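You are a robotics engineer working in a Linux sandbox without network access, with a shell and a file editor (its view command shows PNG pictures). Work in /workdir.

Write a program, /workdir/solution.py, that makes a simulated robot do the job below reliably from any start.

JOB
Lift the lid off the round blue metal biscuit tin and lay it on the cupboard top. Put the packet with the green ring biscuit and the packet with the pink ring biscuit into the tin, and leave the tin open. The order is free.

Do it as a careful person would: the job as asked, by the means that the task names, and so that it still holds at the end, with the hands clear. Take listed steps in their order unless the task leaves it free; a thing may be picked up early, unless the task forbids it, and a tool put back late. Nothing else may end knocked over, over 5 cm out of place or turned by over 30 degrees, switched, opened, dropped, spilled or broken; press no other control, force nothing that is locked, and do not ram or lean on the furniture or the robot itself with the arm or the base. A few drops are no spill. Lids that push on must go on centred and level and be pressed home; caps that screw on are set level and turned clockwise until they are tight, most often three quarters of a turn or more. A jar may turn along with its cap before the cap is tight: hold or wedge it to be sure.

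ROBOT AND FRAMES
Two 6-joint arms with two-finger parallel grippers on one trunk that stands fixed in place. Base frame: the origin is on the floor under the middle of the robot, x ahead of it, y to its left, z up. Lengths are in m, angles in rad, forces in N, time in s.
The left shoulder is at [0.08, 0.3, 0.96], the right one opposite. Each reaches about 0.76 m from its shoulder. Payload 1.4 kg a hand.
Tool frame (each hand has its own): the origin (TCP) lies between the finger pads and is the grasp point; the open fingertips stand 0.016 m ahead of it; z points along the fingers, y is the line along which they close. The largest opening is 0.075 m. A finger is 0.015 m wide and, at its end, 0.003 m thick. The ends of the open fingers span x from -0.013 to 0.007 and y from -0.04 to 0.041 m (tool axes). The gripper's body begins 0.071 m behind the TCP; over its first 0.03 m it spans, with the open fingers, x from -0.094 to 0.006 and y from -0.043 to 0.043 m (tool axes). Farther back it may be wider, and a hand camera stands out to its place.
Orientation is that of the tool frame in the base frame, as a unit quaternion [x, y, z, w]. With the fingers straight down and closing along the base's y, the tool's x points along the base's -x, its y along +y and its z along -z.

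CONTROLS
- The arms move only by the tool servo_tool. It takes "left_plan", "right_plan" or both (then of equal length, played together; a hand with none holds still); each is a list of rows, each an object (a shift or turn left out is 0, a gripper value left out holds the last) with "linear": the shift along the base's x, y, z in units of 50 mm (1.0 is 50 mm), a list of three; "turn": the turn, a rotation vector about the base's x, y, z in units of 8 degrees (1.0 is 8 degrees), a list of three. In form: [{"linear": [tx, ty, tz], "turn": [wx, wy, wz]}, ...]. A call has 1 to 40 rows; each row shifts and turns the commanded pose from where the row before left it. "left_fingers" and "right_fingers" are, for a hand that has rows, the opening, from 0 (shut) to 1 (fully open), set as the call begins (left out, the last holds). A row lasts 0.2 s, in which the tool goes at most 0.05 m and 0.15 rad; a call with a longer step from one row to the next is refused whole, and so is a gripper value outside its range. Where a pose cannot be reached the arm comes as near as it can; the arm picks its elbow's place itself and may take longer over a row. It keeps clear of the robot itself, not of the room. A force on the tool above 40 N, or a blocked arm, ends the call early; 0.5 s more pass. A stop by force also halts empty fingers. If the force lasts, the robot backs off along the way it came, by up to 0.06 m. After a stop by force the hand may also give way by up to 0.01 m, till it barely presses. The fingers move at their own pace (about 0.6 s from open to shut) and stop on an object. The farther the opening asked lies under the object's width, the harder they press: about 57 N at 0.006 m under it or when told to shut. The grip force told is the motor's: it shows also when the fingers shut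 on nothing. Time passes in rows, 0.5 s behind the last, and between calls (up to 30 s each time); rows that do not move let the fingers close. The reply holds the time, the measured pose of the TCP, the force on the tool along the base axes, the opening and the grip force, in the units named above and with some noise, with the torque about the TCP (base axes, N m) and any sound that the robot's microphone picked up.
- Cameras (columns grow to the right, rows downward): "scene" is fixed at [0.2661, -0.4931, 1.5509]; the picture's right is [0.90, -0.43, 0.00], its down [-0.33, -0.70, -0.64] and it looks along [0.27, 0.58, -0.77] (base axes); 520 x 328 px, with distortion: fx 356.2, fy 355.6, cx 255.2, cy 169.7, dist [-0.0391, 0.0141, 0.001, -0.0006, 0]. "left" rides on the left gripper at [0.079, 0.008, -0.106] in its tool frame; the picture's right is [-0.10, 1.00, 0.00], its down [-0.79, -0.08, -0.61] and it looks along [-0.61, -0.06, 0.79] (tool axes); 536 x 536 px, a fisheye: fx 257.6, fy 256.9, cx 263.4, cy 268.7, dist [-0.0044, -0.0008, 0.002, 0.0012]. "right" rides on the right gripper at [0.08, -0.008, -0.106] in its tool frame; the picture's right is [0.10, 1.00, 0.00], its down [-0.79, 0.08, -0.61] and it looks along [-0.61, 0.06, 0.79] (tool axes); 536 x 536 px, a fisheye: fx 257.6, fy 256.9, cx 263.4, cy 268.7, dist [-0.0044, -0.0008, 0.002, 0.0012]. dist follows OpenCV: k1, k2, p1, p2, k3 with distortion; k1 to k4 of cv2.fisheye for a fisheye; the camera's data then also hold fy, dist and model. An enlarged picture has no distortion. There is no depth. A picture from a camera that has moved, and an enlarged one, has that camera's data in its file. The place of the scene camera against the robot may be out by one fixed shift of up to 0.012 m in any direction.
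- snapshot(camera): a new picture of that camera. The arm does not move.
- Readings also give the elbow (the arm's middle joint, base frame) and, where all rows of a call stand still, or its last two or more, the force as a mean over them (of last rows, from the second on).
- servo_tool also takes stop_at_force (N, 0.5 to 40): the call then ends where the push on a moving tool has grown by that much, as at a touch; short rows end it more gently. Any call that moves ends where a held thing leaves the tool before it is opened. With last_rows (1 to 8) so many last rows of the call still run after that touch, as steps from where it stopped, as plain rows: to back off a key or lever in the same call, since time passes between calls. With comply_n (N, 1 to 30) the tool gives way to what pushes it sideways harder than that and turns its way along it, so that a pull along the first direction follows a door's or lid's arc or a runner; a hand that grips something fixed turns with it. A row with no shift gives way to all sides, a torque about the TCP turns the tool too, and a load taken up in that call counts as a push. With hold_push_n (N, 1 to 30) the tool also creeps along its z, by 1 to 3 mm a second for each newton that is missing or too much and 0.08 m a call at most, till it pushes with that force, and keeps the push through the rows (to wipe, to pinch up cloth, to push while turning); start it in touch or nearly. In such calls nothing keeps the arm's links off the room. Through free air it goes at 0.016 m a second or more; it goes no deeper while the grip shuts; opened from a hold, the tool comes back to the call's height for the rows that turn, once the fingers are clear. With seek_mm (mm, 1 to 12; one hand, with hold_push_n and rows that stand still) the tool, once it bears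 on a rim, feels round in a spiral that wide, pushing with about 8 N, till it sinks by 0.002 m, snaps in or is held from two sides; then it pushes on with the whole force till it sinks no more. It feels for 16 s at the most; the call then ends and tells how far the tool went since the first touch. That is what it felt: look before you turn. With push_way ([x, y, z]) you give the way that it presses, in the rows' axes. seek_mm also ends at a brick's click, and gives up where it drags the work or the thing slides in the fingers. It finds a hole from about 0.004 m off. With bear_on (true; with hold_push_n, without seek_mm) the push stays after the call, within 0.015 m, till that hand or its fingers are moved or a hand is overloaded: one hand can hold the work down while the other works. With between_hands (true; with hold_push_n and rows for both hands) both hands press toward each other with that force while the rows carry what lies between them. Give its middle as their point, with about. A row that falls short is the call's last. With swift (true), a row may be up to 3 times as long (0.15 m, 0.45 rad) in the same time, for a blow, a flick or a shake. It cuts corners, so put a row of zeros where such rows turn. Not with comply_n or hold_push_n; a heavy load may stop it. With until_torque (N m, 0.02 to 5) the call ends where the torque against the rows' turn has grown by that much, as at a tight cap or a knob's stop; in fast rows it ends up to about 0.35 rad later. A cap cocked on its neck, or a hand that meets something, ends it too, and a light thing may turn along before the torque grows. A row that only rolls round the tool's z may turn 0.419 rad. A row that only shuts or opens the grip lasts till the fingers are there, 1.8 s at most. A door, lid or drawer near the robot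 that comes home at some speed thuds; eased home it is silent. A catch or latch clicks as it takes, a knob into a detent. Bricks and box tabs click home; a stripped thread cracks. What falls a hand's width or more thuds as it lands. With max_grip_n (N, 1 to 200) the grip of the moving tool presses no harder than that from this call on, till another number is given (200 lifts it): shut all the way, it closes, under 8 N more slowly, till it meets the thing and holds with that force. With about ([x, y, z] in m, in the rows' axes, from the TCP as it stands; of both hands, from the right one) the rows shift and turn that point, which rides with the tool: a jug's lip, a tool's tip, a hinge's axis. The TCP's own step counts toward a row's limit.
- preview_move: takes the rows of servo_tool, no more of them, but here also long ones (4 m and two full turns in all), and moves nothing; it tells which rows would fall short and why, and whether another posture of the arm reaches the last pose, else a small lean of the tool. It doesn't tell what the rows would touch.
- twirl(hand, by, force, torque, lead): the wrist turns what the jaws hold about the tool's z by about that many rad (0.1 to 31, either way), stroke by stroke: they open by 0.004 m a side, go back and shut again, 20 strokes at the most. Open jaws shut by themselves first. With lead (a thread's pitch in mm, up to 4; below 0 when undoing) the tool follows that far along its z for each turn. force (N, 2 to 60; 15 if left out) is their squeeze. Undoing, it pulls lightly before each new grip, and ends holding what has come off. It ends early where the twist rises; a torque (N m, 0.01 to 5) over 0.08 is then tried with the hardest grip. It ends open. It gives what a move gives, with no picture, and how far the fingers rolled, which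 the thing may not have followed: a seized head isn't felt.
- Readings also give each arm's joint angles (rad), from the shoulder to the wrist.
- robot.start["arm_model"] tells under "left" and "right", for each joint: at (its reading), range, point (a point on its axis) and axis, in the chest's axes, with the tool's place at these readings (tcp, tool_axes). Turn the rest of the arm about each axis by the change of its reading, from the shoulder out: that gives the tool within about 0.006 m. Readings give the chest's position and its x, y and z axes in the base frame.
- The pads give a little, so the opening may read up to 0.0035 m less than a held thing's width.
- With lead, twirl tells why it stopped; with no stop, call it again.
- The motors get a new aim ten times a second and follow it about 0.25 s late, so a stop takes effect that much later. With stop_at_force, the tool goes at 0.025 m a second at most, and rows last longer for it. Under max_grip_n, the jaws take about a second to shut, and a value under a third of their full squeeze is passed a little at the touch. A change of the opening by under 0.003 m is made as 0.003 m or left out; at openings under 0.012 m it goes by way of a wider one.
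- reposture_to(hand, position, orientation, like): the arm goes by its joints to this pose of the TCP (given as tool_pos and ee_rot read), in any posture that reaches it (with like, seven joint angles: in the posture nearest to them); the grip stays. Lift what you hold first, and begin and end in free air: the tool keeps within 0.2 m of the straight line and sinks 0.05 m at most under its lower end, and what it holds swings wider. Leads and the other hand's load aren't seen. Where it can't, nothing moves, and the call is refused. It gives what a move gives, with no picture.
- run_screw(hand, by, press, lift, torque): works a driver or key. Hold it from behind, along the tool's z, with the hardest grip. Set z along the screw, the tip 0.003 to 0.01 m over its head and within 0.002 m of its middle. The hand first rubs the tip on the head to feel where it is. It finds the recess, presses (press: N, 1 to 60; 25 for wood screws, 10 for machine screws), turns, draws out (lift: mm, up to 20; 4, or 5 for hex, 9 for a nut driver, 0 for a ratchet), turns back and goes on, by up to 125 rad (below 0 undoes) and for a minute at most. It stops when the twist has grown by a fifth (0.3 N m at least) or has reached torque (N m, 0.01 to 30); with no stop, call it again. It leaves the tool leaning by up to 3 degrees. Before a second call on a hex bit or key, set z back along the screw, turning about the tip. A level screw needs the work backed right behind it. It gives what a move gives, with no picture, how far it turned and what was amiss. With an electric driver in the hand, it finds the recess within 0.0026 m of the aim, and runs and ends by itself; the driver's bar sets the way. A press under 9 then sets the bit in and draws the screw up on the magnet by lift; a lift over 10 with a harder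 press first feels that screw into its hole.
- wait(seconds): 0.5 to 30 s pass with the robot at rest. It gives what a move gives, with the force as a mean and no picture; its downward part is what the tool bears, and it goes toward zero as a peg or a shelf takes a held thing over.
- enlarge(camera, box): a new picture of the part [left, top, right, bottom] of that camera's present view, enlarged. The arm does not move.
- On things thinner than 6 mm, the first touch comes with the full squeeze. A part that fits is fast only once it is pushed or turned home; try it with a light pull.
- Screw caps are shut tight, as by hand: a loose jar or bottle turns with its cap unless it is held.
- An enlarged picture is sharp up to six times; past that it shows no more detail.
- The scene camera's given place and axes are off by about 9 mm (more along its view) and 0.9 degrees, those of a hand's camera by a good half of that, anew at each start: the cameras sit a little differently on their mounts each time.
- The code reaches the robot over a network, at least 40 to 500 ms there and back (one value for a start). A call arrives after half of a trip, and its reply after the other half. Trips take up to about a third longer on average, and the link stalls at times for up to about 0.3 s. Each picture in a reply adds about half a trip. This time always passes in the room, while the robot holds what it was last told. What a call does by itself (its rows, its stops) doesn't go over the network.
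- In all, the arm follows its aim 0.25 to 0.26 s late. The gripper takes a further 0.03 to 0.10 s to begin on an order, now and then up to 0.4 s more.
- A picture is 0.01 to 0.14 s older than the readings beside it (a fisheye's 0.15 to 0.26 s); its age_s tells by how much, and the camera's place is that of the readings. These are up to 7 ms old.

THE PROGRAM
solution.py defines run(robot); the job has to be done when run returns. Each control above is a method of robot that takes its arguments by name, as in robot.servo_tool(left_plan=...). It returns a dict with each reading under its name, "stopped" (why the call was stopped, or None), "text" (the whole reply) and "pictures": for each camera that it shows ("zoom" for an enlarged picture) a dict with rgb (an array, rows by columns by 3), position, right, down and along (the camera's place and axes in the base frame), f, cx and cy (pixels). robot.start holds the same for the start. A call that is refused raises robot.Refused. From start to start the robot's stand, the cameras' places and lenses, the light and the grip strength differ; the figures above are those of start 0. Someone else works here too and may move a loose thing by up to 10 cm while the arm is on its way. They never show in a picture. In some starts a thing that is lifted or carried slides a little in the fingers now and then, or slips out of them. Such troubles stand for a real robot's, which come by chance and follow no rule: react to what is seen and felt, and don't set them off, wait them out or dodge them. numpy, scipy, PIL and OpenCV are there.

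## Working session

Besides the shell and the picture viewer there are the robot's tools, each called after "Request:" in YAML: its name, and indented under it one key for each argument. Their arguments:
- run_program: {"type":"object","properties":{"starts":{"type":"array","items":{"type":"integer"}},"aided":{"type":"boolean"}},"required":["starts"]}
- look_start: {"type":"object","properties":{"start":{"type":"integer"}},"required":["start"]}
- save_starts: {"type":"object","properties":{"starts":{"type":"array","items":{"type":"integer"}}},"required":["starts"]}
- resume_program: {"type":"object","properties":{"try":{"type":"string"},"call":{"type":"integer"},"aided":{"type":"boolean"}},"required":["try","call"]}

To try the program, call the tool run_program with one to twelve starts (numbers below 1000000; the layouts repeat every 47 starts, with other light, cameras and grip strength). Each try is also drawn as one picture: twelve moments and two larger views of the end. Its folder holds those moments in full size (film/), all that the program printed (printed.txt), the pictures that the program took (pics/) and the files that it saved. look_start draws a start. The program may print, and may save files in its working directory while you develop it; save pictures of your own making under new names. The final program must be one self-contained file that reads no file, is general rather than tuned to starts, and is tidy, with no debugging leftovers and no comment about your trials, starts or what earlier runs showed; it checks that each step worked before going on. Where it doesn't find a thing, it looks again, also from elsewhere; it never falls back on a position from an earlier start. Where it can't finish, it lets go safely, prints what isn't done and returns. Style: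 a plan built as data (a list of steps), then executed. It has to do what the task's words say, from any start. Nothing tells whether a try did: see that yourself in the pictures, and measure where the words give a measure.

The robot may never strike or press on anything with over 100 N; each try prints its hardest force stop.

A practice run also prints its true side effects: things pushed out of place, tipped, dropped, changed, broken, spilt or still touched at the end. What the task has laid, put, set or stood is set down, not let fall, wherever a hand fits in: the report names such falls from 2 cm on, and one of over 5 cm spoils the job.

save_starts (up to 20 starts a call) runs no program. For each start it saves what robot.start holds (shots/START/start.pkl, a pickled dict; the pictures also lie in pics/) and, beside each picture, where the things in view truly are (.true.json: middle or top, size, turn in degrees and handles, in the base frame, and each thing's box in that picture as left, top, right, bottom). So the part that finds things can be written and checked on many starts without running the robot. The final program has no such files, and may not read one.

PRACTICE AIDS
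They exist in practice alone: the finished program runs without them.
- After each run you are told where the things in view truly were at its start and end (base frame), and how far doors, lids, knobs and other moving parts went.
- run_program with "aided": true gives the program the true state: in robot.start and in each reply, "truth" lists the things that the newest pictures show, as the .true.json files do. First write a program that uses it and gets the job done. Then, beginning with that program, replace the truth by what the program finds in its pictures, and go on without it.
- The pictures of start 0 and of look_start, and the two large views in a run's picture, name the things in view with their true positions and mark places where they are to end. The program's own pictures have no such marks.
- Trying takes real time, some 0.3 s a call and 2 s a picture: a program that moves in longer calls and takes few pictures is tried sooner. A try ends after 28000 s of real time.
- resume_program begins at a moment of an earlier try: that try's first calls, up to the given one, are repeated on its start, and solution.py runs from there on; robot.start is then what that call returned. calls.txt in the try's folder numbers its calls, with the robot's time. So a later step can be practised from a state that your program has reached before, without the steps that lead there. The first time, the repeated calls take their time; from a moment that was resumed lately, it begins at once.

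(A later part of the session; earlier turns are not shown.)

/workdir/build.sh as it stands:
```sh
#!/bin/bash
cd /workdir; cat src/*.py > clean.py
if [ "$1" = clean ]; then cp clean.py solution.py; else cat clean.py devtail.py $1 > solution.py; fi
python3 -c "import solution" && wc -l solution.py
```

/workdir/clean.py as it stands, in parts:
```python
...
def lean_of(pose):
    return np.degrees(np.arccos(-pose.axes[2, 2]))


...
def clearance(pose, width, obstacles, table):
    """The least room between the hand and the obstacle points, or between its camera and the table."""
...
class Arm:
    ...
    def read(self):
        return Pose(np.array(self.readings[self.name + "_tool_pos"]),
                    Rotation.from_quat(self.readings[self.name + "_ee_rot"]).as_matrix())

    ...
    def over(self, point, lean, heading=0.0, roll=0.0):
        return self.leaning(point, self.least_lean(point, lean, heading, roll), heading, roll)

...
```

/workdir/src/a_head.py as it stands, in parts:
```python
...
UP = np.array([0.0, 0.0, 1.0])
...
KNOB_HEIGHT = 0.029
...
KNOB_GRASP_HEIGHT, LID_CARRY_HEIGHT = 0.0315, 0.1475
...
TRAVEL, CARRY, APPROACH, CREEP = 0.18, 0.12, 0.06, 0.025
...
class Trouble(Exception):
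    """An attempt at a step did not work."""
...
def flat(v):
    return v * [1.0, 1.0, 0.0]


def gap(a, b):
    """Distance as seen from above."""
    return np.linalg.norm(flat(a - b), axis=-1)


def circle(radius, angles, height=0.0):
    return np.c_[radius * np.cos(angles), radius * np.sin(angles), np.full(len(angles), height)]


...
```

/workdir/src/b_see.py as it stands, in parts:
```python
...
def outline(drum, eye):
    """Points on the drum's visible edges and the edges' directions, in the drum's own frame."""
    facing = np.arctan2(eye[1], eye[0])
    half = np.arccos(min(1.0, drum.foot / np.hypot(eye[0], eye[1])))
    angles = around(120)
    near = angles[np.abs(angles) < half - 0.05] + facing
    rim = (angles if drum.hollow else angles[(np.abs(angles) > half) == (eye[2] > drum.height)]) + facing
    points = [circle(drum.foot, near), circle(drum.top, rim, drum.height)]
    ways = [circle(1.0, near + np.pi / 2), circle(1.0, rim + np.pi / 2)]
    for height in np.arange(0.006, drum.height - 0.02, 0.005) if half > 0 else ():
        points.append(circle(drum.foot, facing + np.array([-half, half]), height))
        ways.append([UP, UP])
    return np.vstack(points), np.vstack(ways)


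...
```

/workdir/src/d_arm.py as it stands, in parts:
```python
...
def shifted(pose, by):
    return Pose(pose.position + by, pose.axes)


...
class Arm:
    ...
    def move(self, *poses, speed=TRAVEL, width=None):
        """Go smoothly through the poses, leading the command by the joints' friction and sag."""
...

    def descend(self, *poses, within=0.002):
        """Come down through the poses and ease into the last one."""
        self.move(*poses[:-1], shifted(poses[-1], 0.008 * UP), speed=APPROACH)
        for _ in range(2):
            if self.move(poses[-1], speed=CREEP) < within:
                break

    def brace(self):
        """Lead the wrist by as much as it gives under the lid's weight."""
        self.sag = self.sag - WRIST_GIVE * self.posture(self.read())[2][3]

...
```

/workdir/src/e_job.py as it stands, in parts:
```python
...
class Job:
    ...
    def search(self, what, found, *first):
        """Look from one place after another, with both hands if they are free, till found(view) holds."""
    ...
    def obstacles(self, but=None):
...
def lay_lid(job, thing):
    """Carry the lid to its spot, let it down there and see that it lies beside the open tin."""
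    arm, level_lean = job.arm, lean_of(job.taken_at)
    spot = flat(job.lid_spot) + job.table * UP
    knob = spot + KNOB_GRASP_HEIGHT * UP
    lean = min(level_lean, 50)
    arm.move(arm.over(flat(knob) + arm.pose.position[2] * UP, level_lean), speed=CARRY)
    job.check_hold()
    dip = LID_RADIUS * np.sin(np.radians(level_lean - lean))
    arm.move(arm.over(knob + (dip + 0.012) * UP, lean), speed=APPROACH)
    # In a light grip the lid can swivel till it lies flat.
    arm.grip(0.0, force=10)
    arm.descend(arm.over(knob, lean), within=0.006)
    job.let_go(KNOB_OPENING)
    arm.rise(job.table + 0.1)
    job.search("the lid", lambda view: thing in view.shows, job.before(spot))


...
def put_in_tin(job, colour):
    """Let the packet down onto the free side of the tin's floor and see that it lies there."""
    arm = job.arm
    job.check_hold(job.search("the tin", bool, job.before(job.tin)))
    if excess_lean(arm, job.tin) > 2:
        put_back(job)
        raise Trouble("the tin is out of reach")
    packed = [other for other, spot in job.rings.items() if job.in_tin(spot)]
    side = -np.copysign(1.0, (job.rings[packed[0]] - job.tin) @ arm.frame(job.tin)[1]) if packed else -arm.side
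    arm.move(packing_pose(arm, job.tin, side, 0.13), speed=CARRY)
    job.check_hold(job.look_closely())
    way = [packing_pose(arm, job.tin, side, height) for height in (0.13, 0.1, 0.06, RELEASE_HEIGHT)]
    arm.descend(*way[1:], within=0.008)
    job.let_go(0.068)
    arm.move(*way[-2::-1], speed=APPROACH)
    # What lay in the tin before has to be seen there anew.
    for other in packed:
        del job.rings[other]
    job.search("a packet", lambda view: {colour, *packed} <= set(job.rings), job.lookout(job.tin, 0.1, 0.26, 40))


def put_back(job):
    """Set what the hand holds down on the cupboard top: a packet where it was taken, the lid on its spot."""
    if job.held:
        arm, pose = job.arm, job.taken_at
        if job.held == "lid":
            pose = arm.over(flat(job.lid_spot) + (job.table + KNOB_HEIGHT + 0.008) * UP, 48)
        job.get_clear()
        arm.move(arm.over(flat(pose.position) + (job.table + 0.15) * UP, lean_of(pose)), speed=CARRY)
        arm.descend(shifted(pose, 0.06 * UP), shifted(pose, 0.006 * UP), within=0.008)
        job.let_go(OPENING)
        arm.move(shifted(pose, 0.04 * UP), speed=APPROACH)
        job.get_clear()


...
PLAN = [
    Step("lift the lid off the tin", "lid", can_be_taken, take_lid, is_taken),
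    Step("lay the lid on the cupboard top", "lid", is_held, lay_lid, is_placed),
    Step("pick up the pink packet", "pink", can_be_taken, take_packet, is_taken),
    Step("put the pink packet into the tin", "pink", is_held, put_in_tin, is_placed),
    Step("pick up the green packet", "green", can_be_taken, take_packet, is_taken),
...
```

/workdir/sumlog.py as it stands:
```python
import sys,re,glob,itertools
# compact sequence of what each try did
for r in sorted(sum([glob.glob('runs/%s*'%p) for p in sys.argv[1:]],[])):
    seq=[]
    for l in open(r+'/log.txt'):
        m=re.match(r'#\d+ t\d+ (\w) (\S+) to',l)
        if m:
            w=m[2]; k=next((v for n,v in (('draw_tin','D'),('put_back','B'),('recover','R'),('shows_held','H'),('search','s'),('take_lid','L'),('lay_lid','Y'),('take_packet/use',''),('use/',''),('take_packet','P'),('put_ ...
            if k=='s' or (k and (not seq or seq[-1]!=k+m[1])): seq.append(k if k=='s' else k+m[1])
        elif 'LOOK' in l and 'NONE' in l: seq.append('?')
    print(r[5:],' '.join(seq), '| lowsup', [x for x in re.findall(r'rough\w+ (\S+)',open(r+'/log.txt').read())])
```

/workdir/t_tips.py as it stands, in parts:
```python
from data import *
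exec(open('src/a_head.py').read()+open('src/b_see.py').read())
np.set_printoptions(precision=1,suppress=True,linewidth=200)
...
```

```bash
cd /workdir && python3 sumlog.py 029; n=$(grep -n "recover/get_clear" runs/029_start0/log.txt | tail -1 | cut -d: -f1); sed -n "$((n-10)),$((n+14))p" runs/029_start0/log.txt | sed -E 's/lid ?\[[^]]*\](\/0)?//; s/ deg \[[^]]*\]//; s/array//g' | cut -c1-170
```

```text
029_start0 s s Ll Yl s s s Pr s Tr s s Pr s Hr s Pr Rr s s Pl s Tl s | lowsup ['0.007']
029_start1 s s Ll Yl s s Pl s Hl s Pl s Tl s s Pl s Tl s | lowsup ['0.006']
029_start2 s s Ll Yl s s Pl s Tl s s Pl s Hl s Pl s Tl s | lowsup ['0.011']
029_start3 s s Ll Yl s s s Pr s Tr s s Pr s Hr s Pr s Tr s | lowsup ['0.009']
029_start4 s s Ll Yl s s Pl s Tl s s Pl s Hl s Pl s Tl s | lowsup ['0.005']
029_start7 s s Ll Yl s s Pl s Tl s s Pl s Hl s s s | lowsup ['0.004']
  pic 085_right bisc[0.678, -0.049, 0.842]/0 samp[0.59, 0.061, 0.81]/None samp[0.671, -0.03, 0.815]/None 
     fit open [ 0.6811 -0.0497  0.7954] [0.  0.3 0. ] sup 0.99 seen 1.00
     fit  [-0.3  0.2  0. ] sup 1.00 seen 1.00
     fit open [ 0.6811 -0.0497  0.7954] [0.  0.3 0. ] sup 0.99 seen 1.00
  LOOK {} ok tin [ 0.6825 -0.0498  0.797 ] open tilt [-1.7  2.1  0. ]  {'green': ([0.593 , 0.0604]), 'pink': ([ 0.6783, -0.0271]), 'yellow': ([ 0.6002, -0.2257])}
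#86 t168 r take_packet to [0.5881 0.0613 0.8695] lean 53 err [-0.9 -1.1 -1. ] w 0.0752 F [1.8, 3.4, 0.8]
  pic 087_right bisc[0.678, -0.049, 0.842]/0 samp[0.59, 0.061, 0.81]/None samp[0.671, -0.03, 0.815]/None 
     fit open [ 0.6811 -0.0458  0.8064] [ 0.3 -0.1  0. ] sup 0.61 seen 0.85
  pic 089_right bisc[0.678, -0.049, 0.842]/0 samp[0.59, 0.061, 0.81]/None samp[0.671, -0.03, 0.815]/None 
     fit open [ 0.681  -0.0459  0.8064] [ 0.3 -0.1  0. ] sup 0.61 seen 0.85
#91 t177 r recover/get_clear/rise to [0.5878 0.0597 0.947 ] lean 53 err [ 0.3  0.3 -4.7] w 0.0752 F [2.2, 1.5, -2.0]
#92 t179 r sight_packet/find_packet/search to [ 0.5582 -0.0368  0.977 ] lean 36 err [0.5 0.  6.4] w 0.0752 F [-0.9, -0.6, 0.2]
  pic 093_right bisc[0.678, -0.049, 0.842]/0 samp[0.59, 0.061, 0.81]/None samp[0.671, -0.03, 0.815]/None 
     fit open [ 0.682  -0.0459  0.8007] [ 0.2 -0.1  0. ] sup 0.98 seen 0.98
     fit  [ 0.2 -0.4  0. ] sup 1.00 seen 1.00
     fit open [ 0.682  -0.0459  0.8007] [ 0.2 -0.1  0. ] sup 0.98 seen 0.98
  LOOK {} ok tin [ 0.6818 -0.0464  0.8002] open tilt [-1.8  2.2  0. ]  {'green': ([0.5939, 0.0655]), 'pink': ([ 0.6839, -0.0255])}
#94 t184 r use/withdraw/park to [ 0.4186 -0.3002  1.0243] lean 10 err [-0.8  0.2 -1.6] w 0.0752 F [1.2, 0.8, -0.8]
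#95 t187 l choose_arm/use/wake to [0.4188 0.2973 1.0257] lean 40 err [0.1 0.4 0.6] w 0.0748 F [3.1, -1.0, 1.9]
#96 t190 l sight_packet/find_packet/search to [0.5574 0.0499 0.9802] lean 36 err [-0.2  1.3  0.4] w 0.0748 F [-6.8, 2.7, -2.9]
  pic 097_left bisc[0.678, -0.049, 0.842]/0 samp[0.59, 0.061, 0.81]/None samp[0.671, -0.03, 0.815]/None 
     fit  [0.  0.3 0. ] sup 1.00 seen 0.66
     fit open [ 0.6783 -0.0561  0.7982] [0.1 0.1 0. ] sup 0.99 seen 0.95
     fit open [ 0.6783 -0.0561  0.7982] [0.1 0.1 0. ] sup 0.99 seen 0.95
  LOOK {} ok tin [ 0.6787 -0.0564  0.799 ] open tilt [1.5 3.6 0. ]  {'green': ([0.5916, 0.0534]), 'yellow': ([ 0.5972, -0.235 ])}
```

```bash
cd /workdir && python3 - <<'E'
s=open('src/b_see.py').read()
s=s.replace('''    rim = (angles if drum.hollow else angles[(np.abs(angles) > half) == (eye[2] > drum.height)]) + facing
''','''    far = np.abs(angles) > half
    rim = angles[far | drum.hollow if eye[2] > drum.height else ~far] + facing
''')
open('src/b_see.py','w').write(s)
E
cat > x4.py <<'E'

import random
_done = set()
def _rnd(job, n):
    arm = job.arms[0]
    return random.Random(n + int(round(abs(arm.home.position[1]) * 1e4 + arm.home.position[0] * 1e4 + arm.home.position[2] * 3e4)))
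def _put(job, thing):
    arm = job.arm
    if thing not in _done:
        _done.add(thing); r = _rnd(job, len(_done))
        old = job.taken_at.position
        for _ in range(1000):
            p = old + circle(r.uniform(0.05, 0.1), np.array([r.uniform(0, 6.3)]))[0]
            pose = arm.over(p, 38)
            if p[0] > 0.52 and gap(p, job.tin) > 0.14 and gap(p, job.lid) > 0.135 and lean_of(pose) < 50 and clearance(pose, 0.075, job.obstacles(), job.table) > 0 and all(gap(p, q) > 0.08 for q in job.rings.values()):
                job.taken_at = pose; break
        put_back(job)
        job.rings[thing] = flat(old) + job.table * UP
        raise Trouble('moved by %s' % (job.taken_at.position - old))
    put_in_tin(job, thing)
PLAN[3] = PLAN[3]._replace(act=_put)
PLAN[5] = PLAN[5]._replace(act=_put)
E
./build.sh x4.py
```

```text
1162 solution.py
```

Request:
run_program:
  starts: [6,9,10,11,13,14]
  aided: true

```text
start 6: the program ran to its end; ended at 271 s after 106 calls; force stops 0; side effects: none; picture: runs/030_start6/film.png
truly, at the start (base frame, m): biscuit tin middle [0.68, -0.05, 0.842], turned 0.0 degrees; sample packet middle [0.57, 0.08, 0.809], turned 0.0 degrees; sample packet middle [0.535, -0.01, 0.809], turned 0.0 degrees; four-ring packet middle [0.6, -0.23, 0.807], turned 0.0 degrees; lid middle [0.68, -0.05, 0.888], turned 0.0 degrees
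truly, at the end (base frame, m): biscuit tin middle [0.674, -0.052, 0.842], turned -1.0 degrees; sample packet middle [0.67, -0.07, 0.814]; sample packet middle [0.662, -0.011, 0.815]; four-ring packet middle [0.6, -0.23, 0.807], turned 0.0 degrees; lid middle [0.687, 0.243, 0.817], turned 22.0 degrees
truly, parts that move: left stock cupboard door turns from 0 (shut) to 108 (open) degrees: 0 at the start, 0 to 0 on the way, 0 at the end; right stock cupboard door turns from 0 (shut) to 108 (open) degrees: 0 at the start, 0 to 0 on the way, 0 at the end
Could not put the pink packet into the tin: moved by [-0.0027 -0.0665  0.    ]
Could not put the green packet into the tin: moved by [0.0065 0.0512 0.    ]

start 9: the program ran to its end; ended at 221 s after 110 calls; force stops 0; side effects: none; picture: runs/030_start9/film.png
truly, at the start (base frame, m): biscuit tin middle [0.68, -0.05, 0.842], turned 0.0 degrees; sample packet middle [0.57, 0.08, 0.809], turned 0.0 degrees; sample packet middle [0.535, -0.01, 0.809], turned 0.0 degrees; four-ring packet middle [0.6, -0.23, 0.807], turned 0.0 degrees; lid middle [0.68, -0.05, 0.888], turned 0.0 degrees
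truly, at the end (base frame, m): biscuit tin middle [0.714, -0.096, 0.842], turned 1.0 degrees; sample packet middle [0.721, -0.122, 0.814]; sample packet middle [0.713, -0.05, 0.814]; four-ring packet middle [0.6, -0.23, 0.807], turned 0.0 degrees; lid middle [0.675, 0.25, 0.817], turned 25.0 degrees
truly, parts that move: left stock cupboard door turns from 0 (shut) to 108 (open) degrees: 0 at the start, 0 to 0 on the way, 0 at the end; right stock cupboard door turns from 0 (shut) to 108 (open) degrees: 0 at the start, 0 to 0 on the way, 0 at the end
Could not pick up the pink packet: the tin is not where it was
Could not put the pink packet into the tin: moved by [ 0.0002 -0.0562  0.    ]
Could not put the green packet into the tin: moved by [-0.0111 -0.0669  0.    ]

start 10: the program ran to its end; ended at 201 s after 95 calls; force stops 0; side effects: none; picture: runs/030_start10/film.png
truly, at the start (base frame, m): biscuit tin middle [0.68, 0.05, 0.842], turned 0.0 degrees; sample packet middle [0.57, 0.18, 0.809], turned 0.0 degrees; sample packet middle [0.535, 0.09, 0.809], turned 0.0 degrees; four-ring packet middle [0.6, -0.13, 0.807], turned 0.0 degrees; lid middle [0.68, 0.05, 0.888], turned 0.0 degrees
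truly, at the end (base frame, m): biscuit tin middle [0.675, 0.054, 0.842], turned 0.0 degrees; sample packet middle [0.684, 0.066, 0.815]; sample packet middle [0.661, 0.015, 0.814]; four-ring packet middle [0.6, -0.13, 0.807], turned 0.0 degrees; lid middle [0.694, 0.337, 0.817], turned 26.0 degrees
truly, parts that move: right stock cupboard door turns from 0 (shut) to 108 (open) degrees: 0 at the start, 0 to 0 on the way, 0 at the end; left stock cupboard door turns from 0 (shut) to 108 (open) degrees: 0 at the start, 0 to 0 on the way, 0 at the end
Could not put the pink packet into the tin: moved by [-0.0132 -0.0487  0.    ]
Could not put the green packet into the tin: moved by [-0.0369 -0.0346  0.    ]

start 11: the program ran to its end; ended at 222 s after 96 calls; force stops 0; side effects: none; picture: runs/030_start11/film.png
truly, at the start (base frame, m): biscuit tin middle [0.68, 0.0, 0.842], turned 0.0 degrees; sample packet middle [0.57, 0.13, 0.809], turned 0.0 degrees; sample packet middle [0.535, 0.04, 0.809], turned 0.0 degrees; four-ring packet middle [0.6, -0.18, 0.807], turned 0.0 degrees; lid middle [0.68, 0.0, 0.888], turned 0.0 degrees
truly, at the end (base frame, m): biscuit tin middle [0.676, 0.005, 0.842], turned 0.0 degrees; sample packet middle [0.683, 0.012, 0.814]; sample packet middle [0.661, -0.039, 0.814]; four-ring packet middle [0.6, -0.18, 0.807], turned 0.0 degrees; lid middle [0.685, 0.305, 0.817], turned 27.0 degrees
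truly, parts that move: left stock cupboard door turns from 0 (shut) to 108 (open) degrees: 0 at the start, 0 to 0 on the way, 0 at the end; right stock cupboard door turns from 0 (shut) to 108 (open) degrees: 0 at the start, 0 to 0 on the way, 0 at the end
Could not put the pink packet into the tin: moved by [-0.0121 -0.0526  0.    ]
Could not put the green packet into the tin: moved by [0.0249 0.0571 0.    ]

start 13: the program ran to its end; ended at 217 s after 95 calls; force stops 0; side effects: none; picture: runs/030_start13/film.png
truly, at the start (base frame, m): biscuit tin middle [0.68, 0.05, 0.842], turned 0.0 degrees; sample packet middle [0.57, 0.18, 0.809], turned 0.0 degrees; sample packet middle [0.535, 0.09, 0.809], turned 0.0 degrees; four-ring packet middle [0.6, -0.13, 0.807], turned 0.0 degrees; lid middle [0.68, 0.05, 0.888], turned 0.0 degrees
truly, at the end (base frame, m): biscuit tin middle [0.678, 0.054, 0.842], turned -1.0 degrees; sample packet middle [0.681, 0.067, 0.814]; sample packet middle [0.67, 0.008, 0.814]; four-ring packet middle [0.6, -0.13, 0.807], turned 0.0 degrees; lid middle [0.694, 0.344, 0.817], turned 26.0 degrees
truly, parts that move: left stock cupboard door turns from 0 (shut) to 108 (open) degrees: 0 at the start, 0 to 0 on the way, 0 at the end; right stock cupboard door turns from 0 (shut) to 108 (open) degrees: 0 at the start, 0 to 0 on the way, 0 at the end
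Could not put the pink packet into the tin: moved by [-0.0085 -0.0784  0.    ]
Could not put the green packet into the tin: moved by [-0.0419  0.0756  0.    ]

start 14: the program ran to its end; ended at 335 s after 143 calls; force stops 0; side effects: none; picture: runs/030_start14/film.png
truly, at the start (base frame, m): biscuit tin middle [0.68, 0.0, 0.842], turned 0.0 degrees; sample packet middle [0.57, 0.13, 0.809], turned 0.0 degrees; sample packet middle [0.535, 0.04, 0.809], turned 0.0 degrees; four-ring packet middle [0.6, -0.18, 0.807], turned 0.0 degrees; lid middle [0.68, 0.0, 0.888], turned 0.0 degrees
truly, at the end (base frame, m): biscuit tin middle [0.676, -0.002, 0.842], turned 1.0 degrees; sample packet middle [0.69, 0.015, 0.814]; sample packet middle [0.66, -0.05, 0.814]; four-ring packet middle [0.6, -0.18, 0.807], turned 0.0 degrees; lid middle [0.685, 0.3, 0.817], turned 26.0 degrees
truly, parts that move: left stock cupboard door turns from 0 (shut) to 108 (open) degrees: 0 at the start, 0 to 0 on the way, 0 at the end; right stock cupboard door turns from 0 (shut) to 108 (open) degrees: 0 at the start, 0 to 0 on the way, 0 at the end
Could not put the pink packet into the tin: moved by [0.0792 0.0053 0.    ]
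Could not pick up the pink packet: the fingers are empty
Could not put the green packet into the tin: moved by [-0.0369 -0.0346  0.    ]
```

```bash
cd /workdir && python3 - <<'E'
import sys,re,glob,numpy as np
Z=[]
for r in sorted(glob.glob('runs/0*_start*')):
    if r[5:8]=='025': continue
    try: L=open(r+'/log.txt').read().split('\n')
    except: continue
    last=None; moves=[]
    for i,l in enumerate(L):
        if 'grip (0.068' in l:
            m=re.search(r'err \[([^]]*)\]',L[i-1]); m and Z.append(np.array(m[1].split(),float))
        m=re.match(r'#\d+ t(\d+) (\w) (\S+) to (\[[^]]*\])',l)
        if m: moves.append(m.groups())
        m=re.search(r'bisc(\[[^]]*\])',l)
        if m:
            p=np.array(eval(m[1]))
            if last is not None and np.linalg.norm(p-last)>0.03 and not any('draw' in x[2] for x in moves): print(r[5:],moves,((p-last)*1000).round()[:2], [x[:60] for x in L[i+1:i+2]])
            last=p; moves=[]
Z=np.array(Z); print(len(Z),Z.min(0),Z.max(0))
E
```

```text
015_start1 [('53', 'l', 'pack/take_packet', '[0.5313 0.0931 0.8733]')] [ 51. -37.] ["  LOOK {'close': True} NONE tin [0.6788 0.0536 0.8008] open "]
018_start6 [('77', 'r', 'take_packet', '[ 0.5302 -0.0055  0.8729]')] [ 43. -74.] ["  LOOK {'close': True} NONE tin [ 0.6802 -0.043   0.8004] op"]
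019_start17 [('56', 'l', 'take_packet', '[0.5346 0.0562 0.8727]')] [ 69. -28.] ["  LOOK {'close': True} NONE tin [0.6798 0.0239 0.8002] open "]
019_start18 [('70', 'r', 'take_packet', '[ 0.5375 -0.003   0.873 ]')] [ 39. -37.] ['     fit open [ 0.722  -0.0853  0.8024] [0. 0. 0.] sup 0.94 ']
019_start19 [('44', 'l', 'take_packet', '[0.5194 0.0887 0.8753]')] [ 60. -57.] ["  LOOK {'close': True} NONE tin [0.6694 0.0511 0.8028] open "]
019_start20 [('58', 'l', 'take_packet', '[0.5434 0.0483 0.8706]')] [ 89. -39.] ["  LOOK {'close': True} NONE tin [0.6884 0.0098 0.7981] open "]
024_start22 [('51', 'l', 'take_packet', '[0.5314 0.0857 0.8715]')] [ 63. -11.] ['     fit open [0.6603 0.0389 0.8046] [0.1 1.1 0. ] sup 0.42 ']
024_start24 [('52', 'l', 'take_packet', '[0.5295 0.0817 0.8711]')] [ 35. -74.] ['     fit open [0.6599 0.037  0.8048] [-0.   1.2  0. ] sup 0.']
026_start40 [('59', 'l', 'take_packet', '[0.5328 0.0391 0.8713]')] [ 71. -22.] ['     fit open [0.67   0.031  0.8068] [0.1 0.7 0. ] sup 0.42 ']
026_start44 [('54', 'l', 'take_packet', '[0.5314 0.0361 0.8727]')] [ 67. -61.] ['     fit open [0.6603 0.0172 0.8009] [0.1 6.1 0. ] sup 0.43 ']
027_start104444 [('62', 'l', 'take_packet', '[0.5326 0.0891 0.8718]')] [  7. -53.] ['     fit open [ 0.6886 -0.0106  0.7997] [0.1 0.1 0. ] sup 1.']
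027_start4747 [('85', 'r', 'take_packet', '[ 0.5306 -0.0059  0.8706]')] [ 37. -53.] ['     fit open [ 0.6812 -0.0739  0.8044] [-0.1  0.3  0. ] sup']
030_start14 [('61', 'l', 'take_packet', '[0.5339 0.0394 0.8729]')] [ 53. -43.] ['     fit open [ 0.7376 -0.0513  0.8014] [-0.1  0.   0. ] sup']
030_start9 [('70', 'r', 'take_packet', '[ 0.5292 -0.0011  0.8708]')] [ 40. -41.] ['     fit open [ 0.6907 -0.0641  0.8003] [-0.1  0.5  0. ] sup']
112 [-5.3 -1.5 -6.8] [ 5.6  1.5 24.3]
```

```bash
cd /workdir && python3 - <<'E'
import sys,re,glob,numpy as np
Z=[];K=[];P=[]
for r in sorted(glob.glob('runs/0*_start*')):
    try: L=[l for l in open(r+'/log.txt').read().split('\n') if 'HEARD' not in l]
    except: continue
    if r[5:8]<'024': continue
    for i,l in enumerate(L):
        for key,S in (('grip (0.068',Z),('grip (0.0,) {} ',K),('grip (0.032,) {\'f',P)):
          if key in l:
            m=re.search(r'err \[([^]]*)\]',L[i-1]); m and 'descend' in L[i-1] and S.append((float(m[1].split()[2]),r[5:]))
for S in (Z,K,P): S.sort(); print(len(S),S[:3],S[-5:])
E
grep -h HEARD runs/02[4-7]*/log.txt runs/030*/log.txt | sort | uniq -c
```

```text
95 [(-6.8, '024_start19'), (-6.4, '029_start2'), (-5.9, '026_start39')] [(5.0, '027_start52224'), (5.1, '027_start26097'), (5.2, '024_start27'), (7.8, '029_start2'), (24.3, '030_start9')]
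64 [(-1.9, '024_start15'), (-1.8, '026_start45'), (-1.7, '024_start27')] [(4.3, '028_start3'), (4.4, '026_start38'), (4.6, '029_start7'), (5.1, '025_start33'), (5.1, '029_start3')]
114 [(-1.7, '029_start2'), (-1.5, '030_start6'), (-1.4, '024_start24')] [(1.3, '030_start9'), (1.4, '026_start38'), (1.5, '025_start33'), (1.6, '027_start41737'), (1.9, '024_start27')]
     42    HEARD pop
```

```bash
cd /workdir && n=$(grep -n "24.3\]" runs/030_start9/log.txt | tail -1 | cut -d: -f1); sed -n "$((n-20)),$((n+6))p" runs/030_start9/log.txt | grep -v "  fit" | sed -E 's/lid ?\[[^]]*\](\/0)?//; s/array//g' | cut -c1-190
```

```text
  pic 057_right bisc[0.719, -0.092, 0.842]/0 samp[0.57, 0.08, 0.809]/0 samp[0.529, -0.063, 0.811]/None 
  LOOK {'close': 1} ok tin [ 0.7213 -0.0794  0.7984] open tilt [0.5 3.8 0. ]  {'green': ([0.5672, 0.0909]), 'pink': ([ 0.5323, -0.0514])}
#58 t114 r take_packet/descend to [ 0.5278 -0.0537  0.8239] lean 38 err [ 1.7 -0.5  2.1] deg [ 0.1 -0.6 -0.2] w 0.0750 F [-0.8, -0.6, 2.8]
#59 t115 r take_packet/descend to [ 0.5278 -0.0537  0.8159] lean 38 err [-0.7  0.  -1. ] deg [0.  0.4 0. ] w 0.0750 F [-0.8, -0.4, 2.8]
#60 grip (0.032,) {'force': 6} w 0.0306 1.0 at [ 0.5276 -0.0527  0.8149]
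#61 t121 r take_packet to [ 0.5278 -0.0537  0.9259] lean 38 err [-1.9  1.2 -5.5] deg [0.1 0.7 0.4] w 0.0306 F [0.4, -0.6, -1.2]
  pic 062_right bisc[0.719, -0.092, 0.842]/0 samp[0.57, 0.08, 0.809]/0 samp[0.526, -0.063, 0.918]/None 
#63 t124 r put_in_tin/search to [ 0.5933 -0.1221  0.9784] lean 42 err [-1.2  1.5  2.2] deg [-0.2 -0.3  0.2] w 0.0306 F [-6.6, -1.4, -2.1]
  pic 064_right bisc[0.719, -0.092, 0.842]/0 samp[0.57, 0.08, 0.809]/0 samp[0.591, -0.125, 0.979]/None 
  LOOK {} ok tin [ 0.7214 -0.0871  0.7986] open tilt [0.6 3.7 0. ]  {'green': ([0.5697, 0.0847])}
#65 t130 r put_in_tin to [ 0.7095 -0.0699  0.9286] lean 55 err [ 0.5 -1.9  2.5] deg [-0.1 -0.2 -0.2] w 0.0306 F [-14.1, -5.1, -2.0]
  pic 066_right bisc[0.719, -0.092, 0.842]/0 samp[0.57, 0.08, 0.809]/0 samp[0.71, -0.079, 0.927]/None 
  LOOK {'close': 1} ok tin [ 0.7211 -0.0835  0.8019] open tilt [0.8 3.7 0. ]  {}
#67 t134 r put_in_tin/descend to [ 0.7092 -0.0663  0.8389] lean 51 err [ 0.7 -0.1 -1.8] deg [-0.  -0.  -0.1] w 0.0306 F [-8.8, -4.3, 0.3]
#68 t135 r put_in_tin/descend to [ 0.7092 -0.0663  0.8309] lean 51 err [ -2.8   0.1 -10.5] deg [-0.   0.8 -0.1] w 0.0306 F [2.5, 1.6, -0.2]
#69 t136 r put_in_tin/descend to [ 0.7092 -0.0663  0.8309] lean 51 err [ 5.6  0.9 24.3] deg [-0.1 -1.7 -0.1] w 0.0306 F [3.5, 1.1, 0.3]
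#70 grip (0.068,) {} w 0.0676 0.2 at [ 0.7134 -0.0652  0.8504]
#71 t141 r put_in_tin to [ 0.7092 -0.0663  0.9319] lean 55 err [-2.4 -1.2 -9.8] deg [0.1 0.9 0.1] w 0.0676 F [1.6, 1.5, 0.1]
#72 t145 r put_in_tin/search to [ 0.6261 -0.1146  1.0619] lean 50 err [-2.   0.1 -0.7] deg [-0.   0.1  0.3] w 0.0676 F [-7.7, -2.1, -4.8]
  pic 073_right bisc[0.716, -0.09, 0.842]/0 samp[0.57, 0.08, 0.809]/0 samp[0.717, -0.063, 0.815]/None 
```

```bash
cd /workdir && python3 - <<'E'
s=open('src/d_arm.py').read()
a=s.index('    def descend('); b=s.index('    def brace')
s=s[:a]+'''    def descend(self, *poses, above=0.002, below=0.002):
        """Come down through the poses and ease into the last one, to within so much above or below it."""
        if self.move(*poses[:-1], shifted(poses[-1], 0.008 * UP), speed=APPROACH) < 0.025:
            for slack in (0.0, 0.002, 0.004, 0.006):
                self.move(poses[-1], speed=CREEP)
                if -below - slack < self.pose.position[2] - poses[-1].position[2] < above + slack:
                    return
        raise Trouble("the hand does not get all the way down")

    def set_down(self, *poses):
        self.descend(*poses, above=0.006, below=np.inf)

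'''+s[b:]
open('src/d_arm.py','w').write(s)
s=open('src/e_job.py').read()
s=s.replace("arm.descend(arm.over(knob, lean), within=0.006)","arm.set_down(arm.over(knob, lean))")
s=s.replace("arm.descend(*way[1:], within=0.008)","arm.set_down(*way[1:])")
s=s.replace("arm.descend(shifted(pose, 0.06 * UP), shifted(pose, 0.006 * UP), within=0.008)","arm.set_down(shifted(pose, 0.06 * UP), shifted(pose, 0.006 * UP))")
s=s.replace("(job.table + KNOB_HEIGHT + 0.008) * UP, 48)","(job.table + KNOB_GRASP_HEIGHT) * UP, 48)")
assert 'within=' not in s
open('src/e_job.py','w').write(s)
E
python3 - <<'E'
import re,glob,numpy as np
F=[]
for r in sorted(glob.glob('/workdir/runs/0*_start*')):
    if r.split('/')[-1][:3]<'024': continue
    L=[l for l in open(r+'/log.txt') if l[0]=='#']
    for a,l in zip(L,L[1:]):
        if 'descend' in l and 'descend' not in a: F.append((round(np.linalg.norm(np.array(re.search(r'err \[([^]]*)\]',l)[1].split(),float)),1),l.split()[3]))
F.sort(); print(len(F),F[-8:])
E
./build.sh;  python3 -c "print([47*k+m for k,m in zip(range(5001,20000,1201),[0,3,6,9,1,4,7,10,2,5,8,11])])"
```

```text
335 [(np.float64(8.9), 'lay_lid/descend'), (np.float64(9.4), 'lay_lid/descend'), (np.float64(9.5), 'lay_lid/descend'), (np.float64(10.3), 'lay_lid/descend'), (np.float64(10.6), 'put_in_tin/descend'), (np.float64(10.6), 'take_lid/descend'), (np.float64(11.0), 'take_lid/descend'), (np.float64(14.8), 'take_lid/descend')]
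1145 solution.py
[235047, 291497, 347947, 404397, 460836, 517286, 573736, 630186, 686625, 743075, 799525, 855975]
```

Request:
run_program:
  starts: [235047,291497,347947,404397,460836,517286,573736,630186,686625,743075,799525,855975]
  aided: true

```text
start 235047: the program ran to its end; ended at 163 s after 77 calls; force stops 0; side effects: none; picture: runs/031_start235047/film.png
truly, at the start (base frame, m): biscuit tin middle [0.68, -0.05, 0.842], turned 0.0 degrees; sample packet middle [0.57, 0.08, 0.809], turned 0.0 degrees; sample packet middle [0.535, -0.01, 0.809], turned 0.0 degrees; four-ring packet middle [0.6, -0.23, 0.807], turned 0.0 degrees; lid middle [0.68, -0.05, 0.888], turned 0.0 degrees
truly, at the end (base frame, m): biscuit tin middle [0.716, -0.124, 0.842], turned 0.0 degrees; sample packet middle [0.72, -0.137, 0.817]; sample packet middle [0.702, -0.078, 0.814]; four-ring packet middle [0.6, -0.23, 0.807], turned 0.0 degrees; lid middle [0.687, 0.25, 0.817], turned 25.0 degrees
truly, parts that move: right stock cupboard door turns from 0 (shut) to 108 (open) degrees: 0 at the start, 0 to 0 on the way, 0 at the end; left stock cupboard door turns from 0 (shut) to 108 (open) degrees: 0 at the start, 0 to 0 on the way, 0 at the end
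Could not pick up the pink packet: the tin is not where it was

start 291497: the program ran to its end; ended at 175 s after 69 calls; force stops 0; side effects: none; picture: runs/031_start291497/film.png
truly, at the start (base frame, m): biscuit tin middle [0.68, -0.05, 0.842], turned 0.0 degrees; sample packet middle [0.57, 0.08, 0.809], turned 0.0 degrees; sample packet middle [0.535, -0.01, 0.809], turned 0.0 degrees; four-ring packet middle [0.6, -0.23, 0.807], turned 0.0 degrees; lid middle [0.68, -0.05, 0.888], turned 0.0 degrees
truly, at the end (base frame, m): biscuit tin middle [0.676, -0.053, 0.842], turned 0.0 degrees; sample packet middle [0.681, -0.071, 0.814]; sample packet middle [0.666, -0.015, 0.814]; four-ring packet middle [0.6, -0.23, 0.807], turned 0.0 degrees; lid middle [0.689, 0.255, 0.817], turned 25.0 degrees
truly, parts that move: left stock cupboard door turns from 0 (shut) to 108 (open) degrees: 0 at the start, 0 to 0 on the way, 0 at the end; right stock cupboard door turns from 0 (shut) to 108 (open) degrees: 0 at the start, 0 to 0 on the way, 0 at the end

start 347947: the program ran to its end; ended at 144 s after 68 calls; force stops 0; side effects: none; picture: runs/031_start347947/film.png
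truly, at the start (base frame, m): biscuit tin middle [0.68, -0.05, 0.842], turned 0.0 degrees; sample packet middle [0.57, 0.08, 0.809], turned 0.0 degrees; sample packet middle [0.535, -0.01, 0.809], turned 0.0 degrees; four-ring packet middle [0.6, -0.23, 0.807], turned 0.0 degrees; lid middle [0.68, -0.05, 0.888], turned 0.0 degrees
truly, at the end (base frame, m): biscuit tin middle [0.676, -0.054, 0.842], turned 0.0 degrees; sample packet middle [0.685, -0.072, 0.814]; sample packet middle [0.673, -0.009, 0.814]; four-ring packet middle [0.6, -0.23, 0.807], turned 0.0 degrees; lid middle [0.688, 0.243, 0.817], turned 23.0 degrees
truly, parts that move: left stock cupboard door turns from 0 (shut) to 108 (open) degrees: 0 at the start, 0 to 0 on the way, 0 at the end; right stock cupboard door turns from 0 (shut) to 108 (open) degrees: 0 at the start, 0 to 0 on the way, 0 at the end

start 404397: the program ran to its end; ended at 163 s after 69 calls; force stops 0; side effects: none; picture: runs/031_start404397/film.png
truly, at the start (base frame, m): biscuit tin middle [0.68, -0.05, 0.842], turned 0.0 degrees; sample packet middle [0.57, 0.08, 0.809], turned 0.0 degrees; sample packet middle [0.535, -0.01, 0.809], turned 0.0 degrees; four-ring packet middle [0.6, -0.23, 0.807], turned 0.0 degrees; lid middle [0.68, -0.05, 0.888], turned 0.0 degrees
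truly, at the end (base frame, m): biscuit tin middle [0.676, -0.053, 0.842], turned -1.0 degrees; sample packet middle [0.681, -0.067, 0.814]; sample packet middle [0.658, -0.012, 0.814]; four-ring packet middle [0.6, -0.23, 0.807], turned 0.0 degrees; lid middle [0.677, 0.254, 0.817], turned 25.0 degrees
truly, parts that move: left stock cupboard door turns from 0 (shut) to 108 (open) degrees: 0 at the start, 0 to 0 on the way, 0 at the end; right stock cupboard door turns from 0 (shut) to 108 (open) degrees: 0 at the start, 0 to 0 on the way, 0 at the end

start 460836: the program ran to its end; ended at 133 s after 62 calls; force stops 0; side effects: none; picture: runs/031_start460836/film.png
truly, at the start (base frame, m): biscuit tin middle [0.68, 0.05, 0.842], turned 0.0 degrees; sample packet middle [0.57, 0.18, 0.809], turned 0.0 degrees; sample packet middle [0.535, 0.09, 0.809], turned 0.0 degrees; four-ring packet middle [0.6, -0.13, 0.807], turned 0.0 degrees; lid middle [0.68, 0.05, 0.888], turned 0.0 degrees
truly, at the end (base frame, m): biscuit tin middle [0.676, 0.053, 0.842], turned 0.0 degrees; sample packet middle [0.686, 0.06, 0.816]; sample packet middle [0.661, 0.012, 0.814]; four-ring packet middle [0.6, -0.13, 0.807], turned 0.0 degrees; lid middle [0.691, 0.349, 0.817], turned 27.0 degrees
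truly, parts that move: left stock cupboard door turns from 0 (shut) to 108 (open) degrees: 0 at the start, 0 to 0 on the way, 0 at the end; right stock cupboard door turns from 0 (shut) to 108 (open) degrees: 0 at the start, 0 to 0 on the way, 0 at the end

start 517286: the program ran to its end; ended at 175 s after 90 calls; force stops 0; side effects: none; picture: runs/031_start517286/film.png
truly, at the start (base frame, m): biscuit tin middle [0.68, 0.05, 0.842], turned 0.0 degrees; sample packet middle [0.57, 0.18, 0.809], turned 0.0 degrees; sample packet middle [0.535, 0.09, 0.809], turned 0.0 degrees; four-ring packet middle [0.6, -0.13, 0.807], turned 0.0 degrees; lid middle [0.68, 0.05, 0.888], turned 0.0 degrees
truly, at the end (base frame, m): biscuit tin middle [0.688, 0.047, 0.842], turned -3.0 degrees; sample packet middle [0.695, 0.054, 0.815]; sample packet middle [0.675, 0.003, 0.814]; four-ring packet middle [0.6, -0.13, 0.807], turned 0.0 degrees; lid middle [0.691, 0.346, 0.817], turned 27.0 degrees
truly, parts that move: left stock cupboard door turns from 0 (shut) to 108 (open) degrees: 0 at the start, 0 to 0 on the way, 0 at the end; right stock cupboard door turns from 0 (shut) to 108 (open) degrees: 0 at the start, 0 to 0 on the way, 0 at the end
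Could not pick up the pink packet: the tin is not where it was

start 573736: the program ran to its end; ended at 155 s after 63 calls; force stops 0; side effects: none; picture: runs/031_start573736/film.png
truly, at the start (base frame, m): biscuit tin middle [0.68, 0.05, 0.842], turned 0.0 degrees; sample packet middle [0.57, 0.18, 0.809], turned 0.0 degrees; sample packet middle [0.535, 0.09, 0.809], turned 0.0 degrees; four-ring packet middle [0.6, -0.13, 0.807], turned 0.0 degrees; lid middle [0.68, 0.05, 0.888], turned 0.0 degrees
truly, at the end (base frame, m): biscuit tin middle [0.676, 0.052, 0.842], turned 0.0 degrees; sample packet middle [0.691, 0.067, 0.815]; sample packet middle [0.66, 0.016, 0.814]; four-ring packet middle [0.6, -0.13, 0.807], turned 0.0 degrees; lid middle [0.701, 0.333, 0.817], turned 25.0 degrees
truly, parts that move: right stock cupboard door turns from 0 (shut) to 108 (open) degrees: 0 at the start, 0 to 0 on the way, 0 at the end; left stock cupboard door turns from 0 (shut) to 108 (open) degrees: 0 at the start, 0 to 0 on the way, 0 at the end

start 630186: the program ran to its end; ended at 192 s after 93 calls; force stops 0; side effects: none; picture: runs/031_start630186/film.png
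truly, at the start (base frame, m): biscuit tin middle [0.68, 0.05, 0.842], turned 0.0 degrees; sample packet middle [0.57, 0.18, 0.809], turned 0.0 degrees; sample packet middle [0.535, 0.09, 0.809], turned 0.0 degrees; four-ring packet middle [0.6, -0.13, 0.807], turned 0.0 degrees; lid middle [0.68, 0.05, 0.888], turned 0.0 degrees
truly, at the end (base frame, m): biscuit tin middle [0.679, 0.046, 0.842], turned -2.0 degrees; sample packet middle [0.688, 0.054, 0.817]; sample packet middle [0.678, -0.002, 0.814]; four-ring packet middle [0.6, -0.13, 0.807], turned 0.0 degrees; lid middle [0.699, 0.335, 0.817], turned 25.0 degrees
truly, parts that move: right stock cupboard door turns from 0 (shut) to 108 (open) degrees: 0 at the start, 0 to 0 on the way, 0 at the end; left stock cupboard door turns from 0 (shut) to 108 (open) degrees: 0 at the start, 0 to 0 on the way, 0 at the end
Could not pick up the pink packet: the tin is not where it was

start 686625: the program ran to its end; ended at 188 s after 105 calls; force stops 0; side effects: none; picture: runs/031_start686625/film.png
truly, at the start (base frame, m): biscuit tin middle [0.68, 0.0, 0.842], turned 0.0 degrees; sample packet middle [0.57, 0.13, 0.809], turned 0.0 degrees; sample packet middle [0.535, 0.04, 0.809], turned 0.0 degrees; four-ring packet middle [0.6, -0.18, 0.807], turned 0.0 degrees; lid middle [0.68, 0.0, 0.888], turned 0.0 degrees
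truly, at the end (base frame, m): biscuit tin middle [0.723, -0.085, 0.842], turned -1.0 degrees; sample packet middle [0.724, -0.104, 0.813]; sample packet middle [0.706, -0.042, 0.814]; four-ring packet middle [0.6, -0.18, 0.807], turned 0.0 degrees; lid middle [0.684, 0.299, 0.817], turned 25.0 degrees
truly, parts that move: left stock cupboard door turns from 0 (shut) to 108 (open) degrees: 0 at the start, 0 to 0 on the way, 0 at the end; right stock cupboard door turns from 0 (shut) to 108 (open) degrees: 0 at the start, 0 to 0 on the way, 0 at the end
Could not pick up the pink packet: the tin is not where it was

start 743075: the program ran to its end; ended at 137 s after 64 calls; force stops 0; side effects: none; picture: runs/031_start743075/film.png
truly, at the start (base frame, m): biscuit tin middle [0.68, 0.0, 0.842], turned 0.0 degrees; sample packet middle [0.57, 0.13, 0.809], turned 0.0 degrees; sample packet middle [0.535, 0.04, 0.809], turned 0.0 degrees; four-ring packet middle [0.6, -0.18, 0.807], turned 0.0 degrees; lid middle [0.68, 0.0, 0.888], turned 0.0 degrees
truly, at the end (base frame, m): biscuit tin middle [0.677, 0.004, 0.842], turned 0.0 degrees; sample packet middle [0.693, 0.015, 0.815]; sample packet middle [0.662, -0.04, 0.814]; four-ring packet middle [0.6, -0.18, 0.807], turned 0.0 degrees; lid middle [0.686, 0.292, 0.817], turned 26.0 degrees
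truly, parts that move: left stock cupboard door turns from 0 (shut) to 108 (open) degrees: 0 at the start, 0 to 0 on the way, 0 at the end; right stock cupboard door turns from 0 (shut) to 108 (open) degrees: 0 at the start, 0 to 0 on the way, 0 at the end

start 799525: the program ran to its end; ended at 130 s after 61 calls; force stops 0; side effects: none; picture: runs/031_start799525/film.png
truly, at the start (base frame, m): biscuit tin middle [0.68, 0.0, 0.842], turned 0.0 degrees; sample packet middle [0.57, 0.13, 0.809], turned 0.0 degrees; sample packet middle [0.535, 0.04, 0.809], turned 0.0 degrees; four-ring packet middle [0.6, -0.18, 0.807], turned 0.0 degrees; lid middle [0.68, 0.0, 0.888], turned 0.0 degrees
truly, at the end (base frame, m): biscuit tin middle [0.676, 0.005, 0.842], turned -1.0 degrees; sample packet middle [0.683, 0.012, 0.817]; sample packet middle [0.663, -0.039, 0.814]; four-ring packet middle [0.6, -0.18, 0.807], turned 0.0 degrees; lid middle [0.682, 0.301, 0.817], turned 26.0 degrees
truly, parts that move: left stock cupboard door turns from 0 (shut) to 108 (open) degrees: 0 at the start, 0 to 0 on the way, 0 at the end; right stock cupboard door turns from 0 (shut) to 108 (open) degrees: 0 at the start, 0 to 0 on the way, 0 at the end

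start 855975: the program ran to its end; ended at 144 s after 62 calls; force stops 0; side effects: none; picture: runs/031_start855975/film.png
truly, at the start (base frame, m): biscuit tin middle [0.68, 0.0, 0.842], turned 0.0 degrees; sample packet middle [0.57, 0.13, 0.809], turned 0.0 degrees; sample packet middle [0.535, 0.04, 0.809], turned 0.0 degrees; four-ring packet middle [0.6, -0.18, 0.807], turned 0.0 degrees; lid middle [0.68, 0.0, 0.888], turned 0.0 degrees
truly, at the end (base frame, m): biscuit tin middle [0.676, 0.004, 0.842], turned -1.0 degrees; sample packet middle [0.685, 0.015, 0.815]; sample packet middle [0.659, -0.04, 0.814]; four-ring packet middle [0.6, -0.18, 0.807], turned 0.0 degrees; lid middle [0.683, 0.3, 0.817], turned 26.0 degrees
truly, parts that move: left stock cupboard door turns from 0 (shut) to 108 (open) degrees: 0 at the start, 0 to 0 on the way, 0 at the end; right stock cupboard door turns from 0 (shut) to 108 (open) degrees: 0 at the start, 0 to 0 on the way, 0 at the end
```

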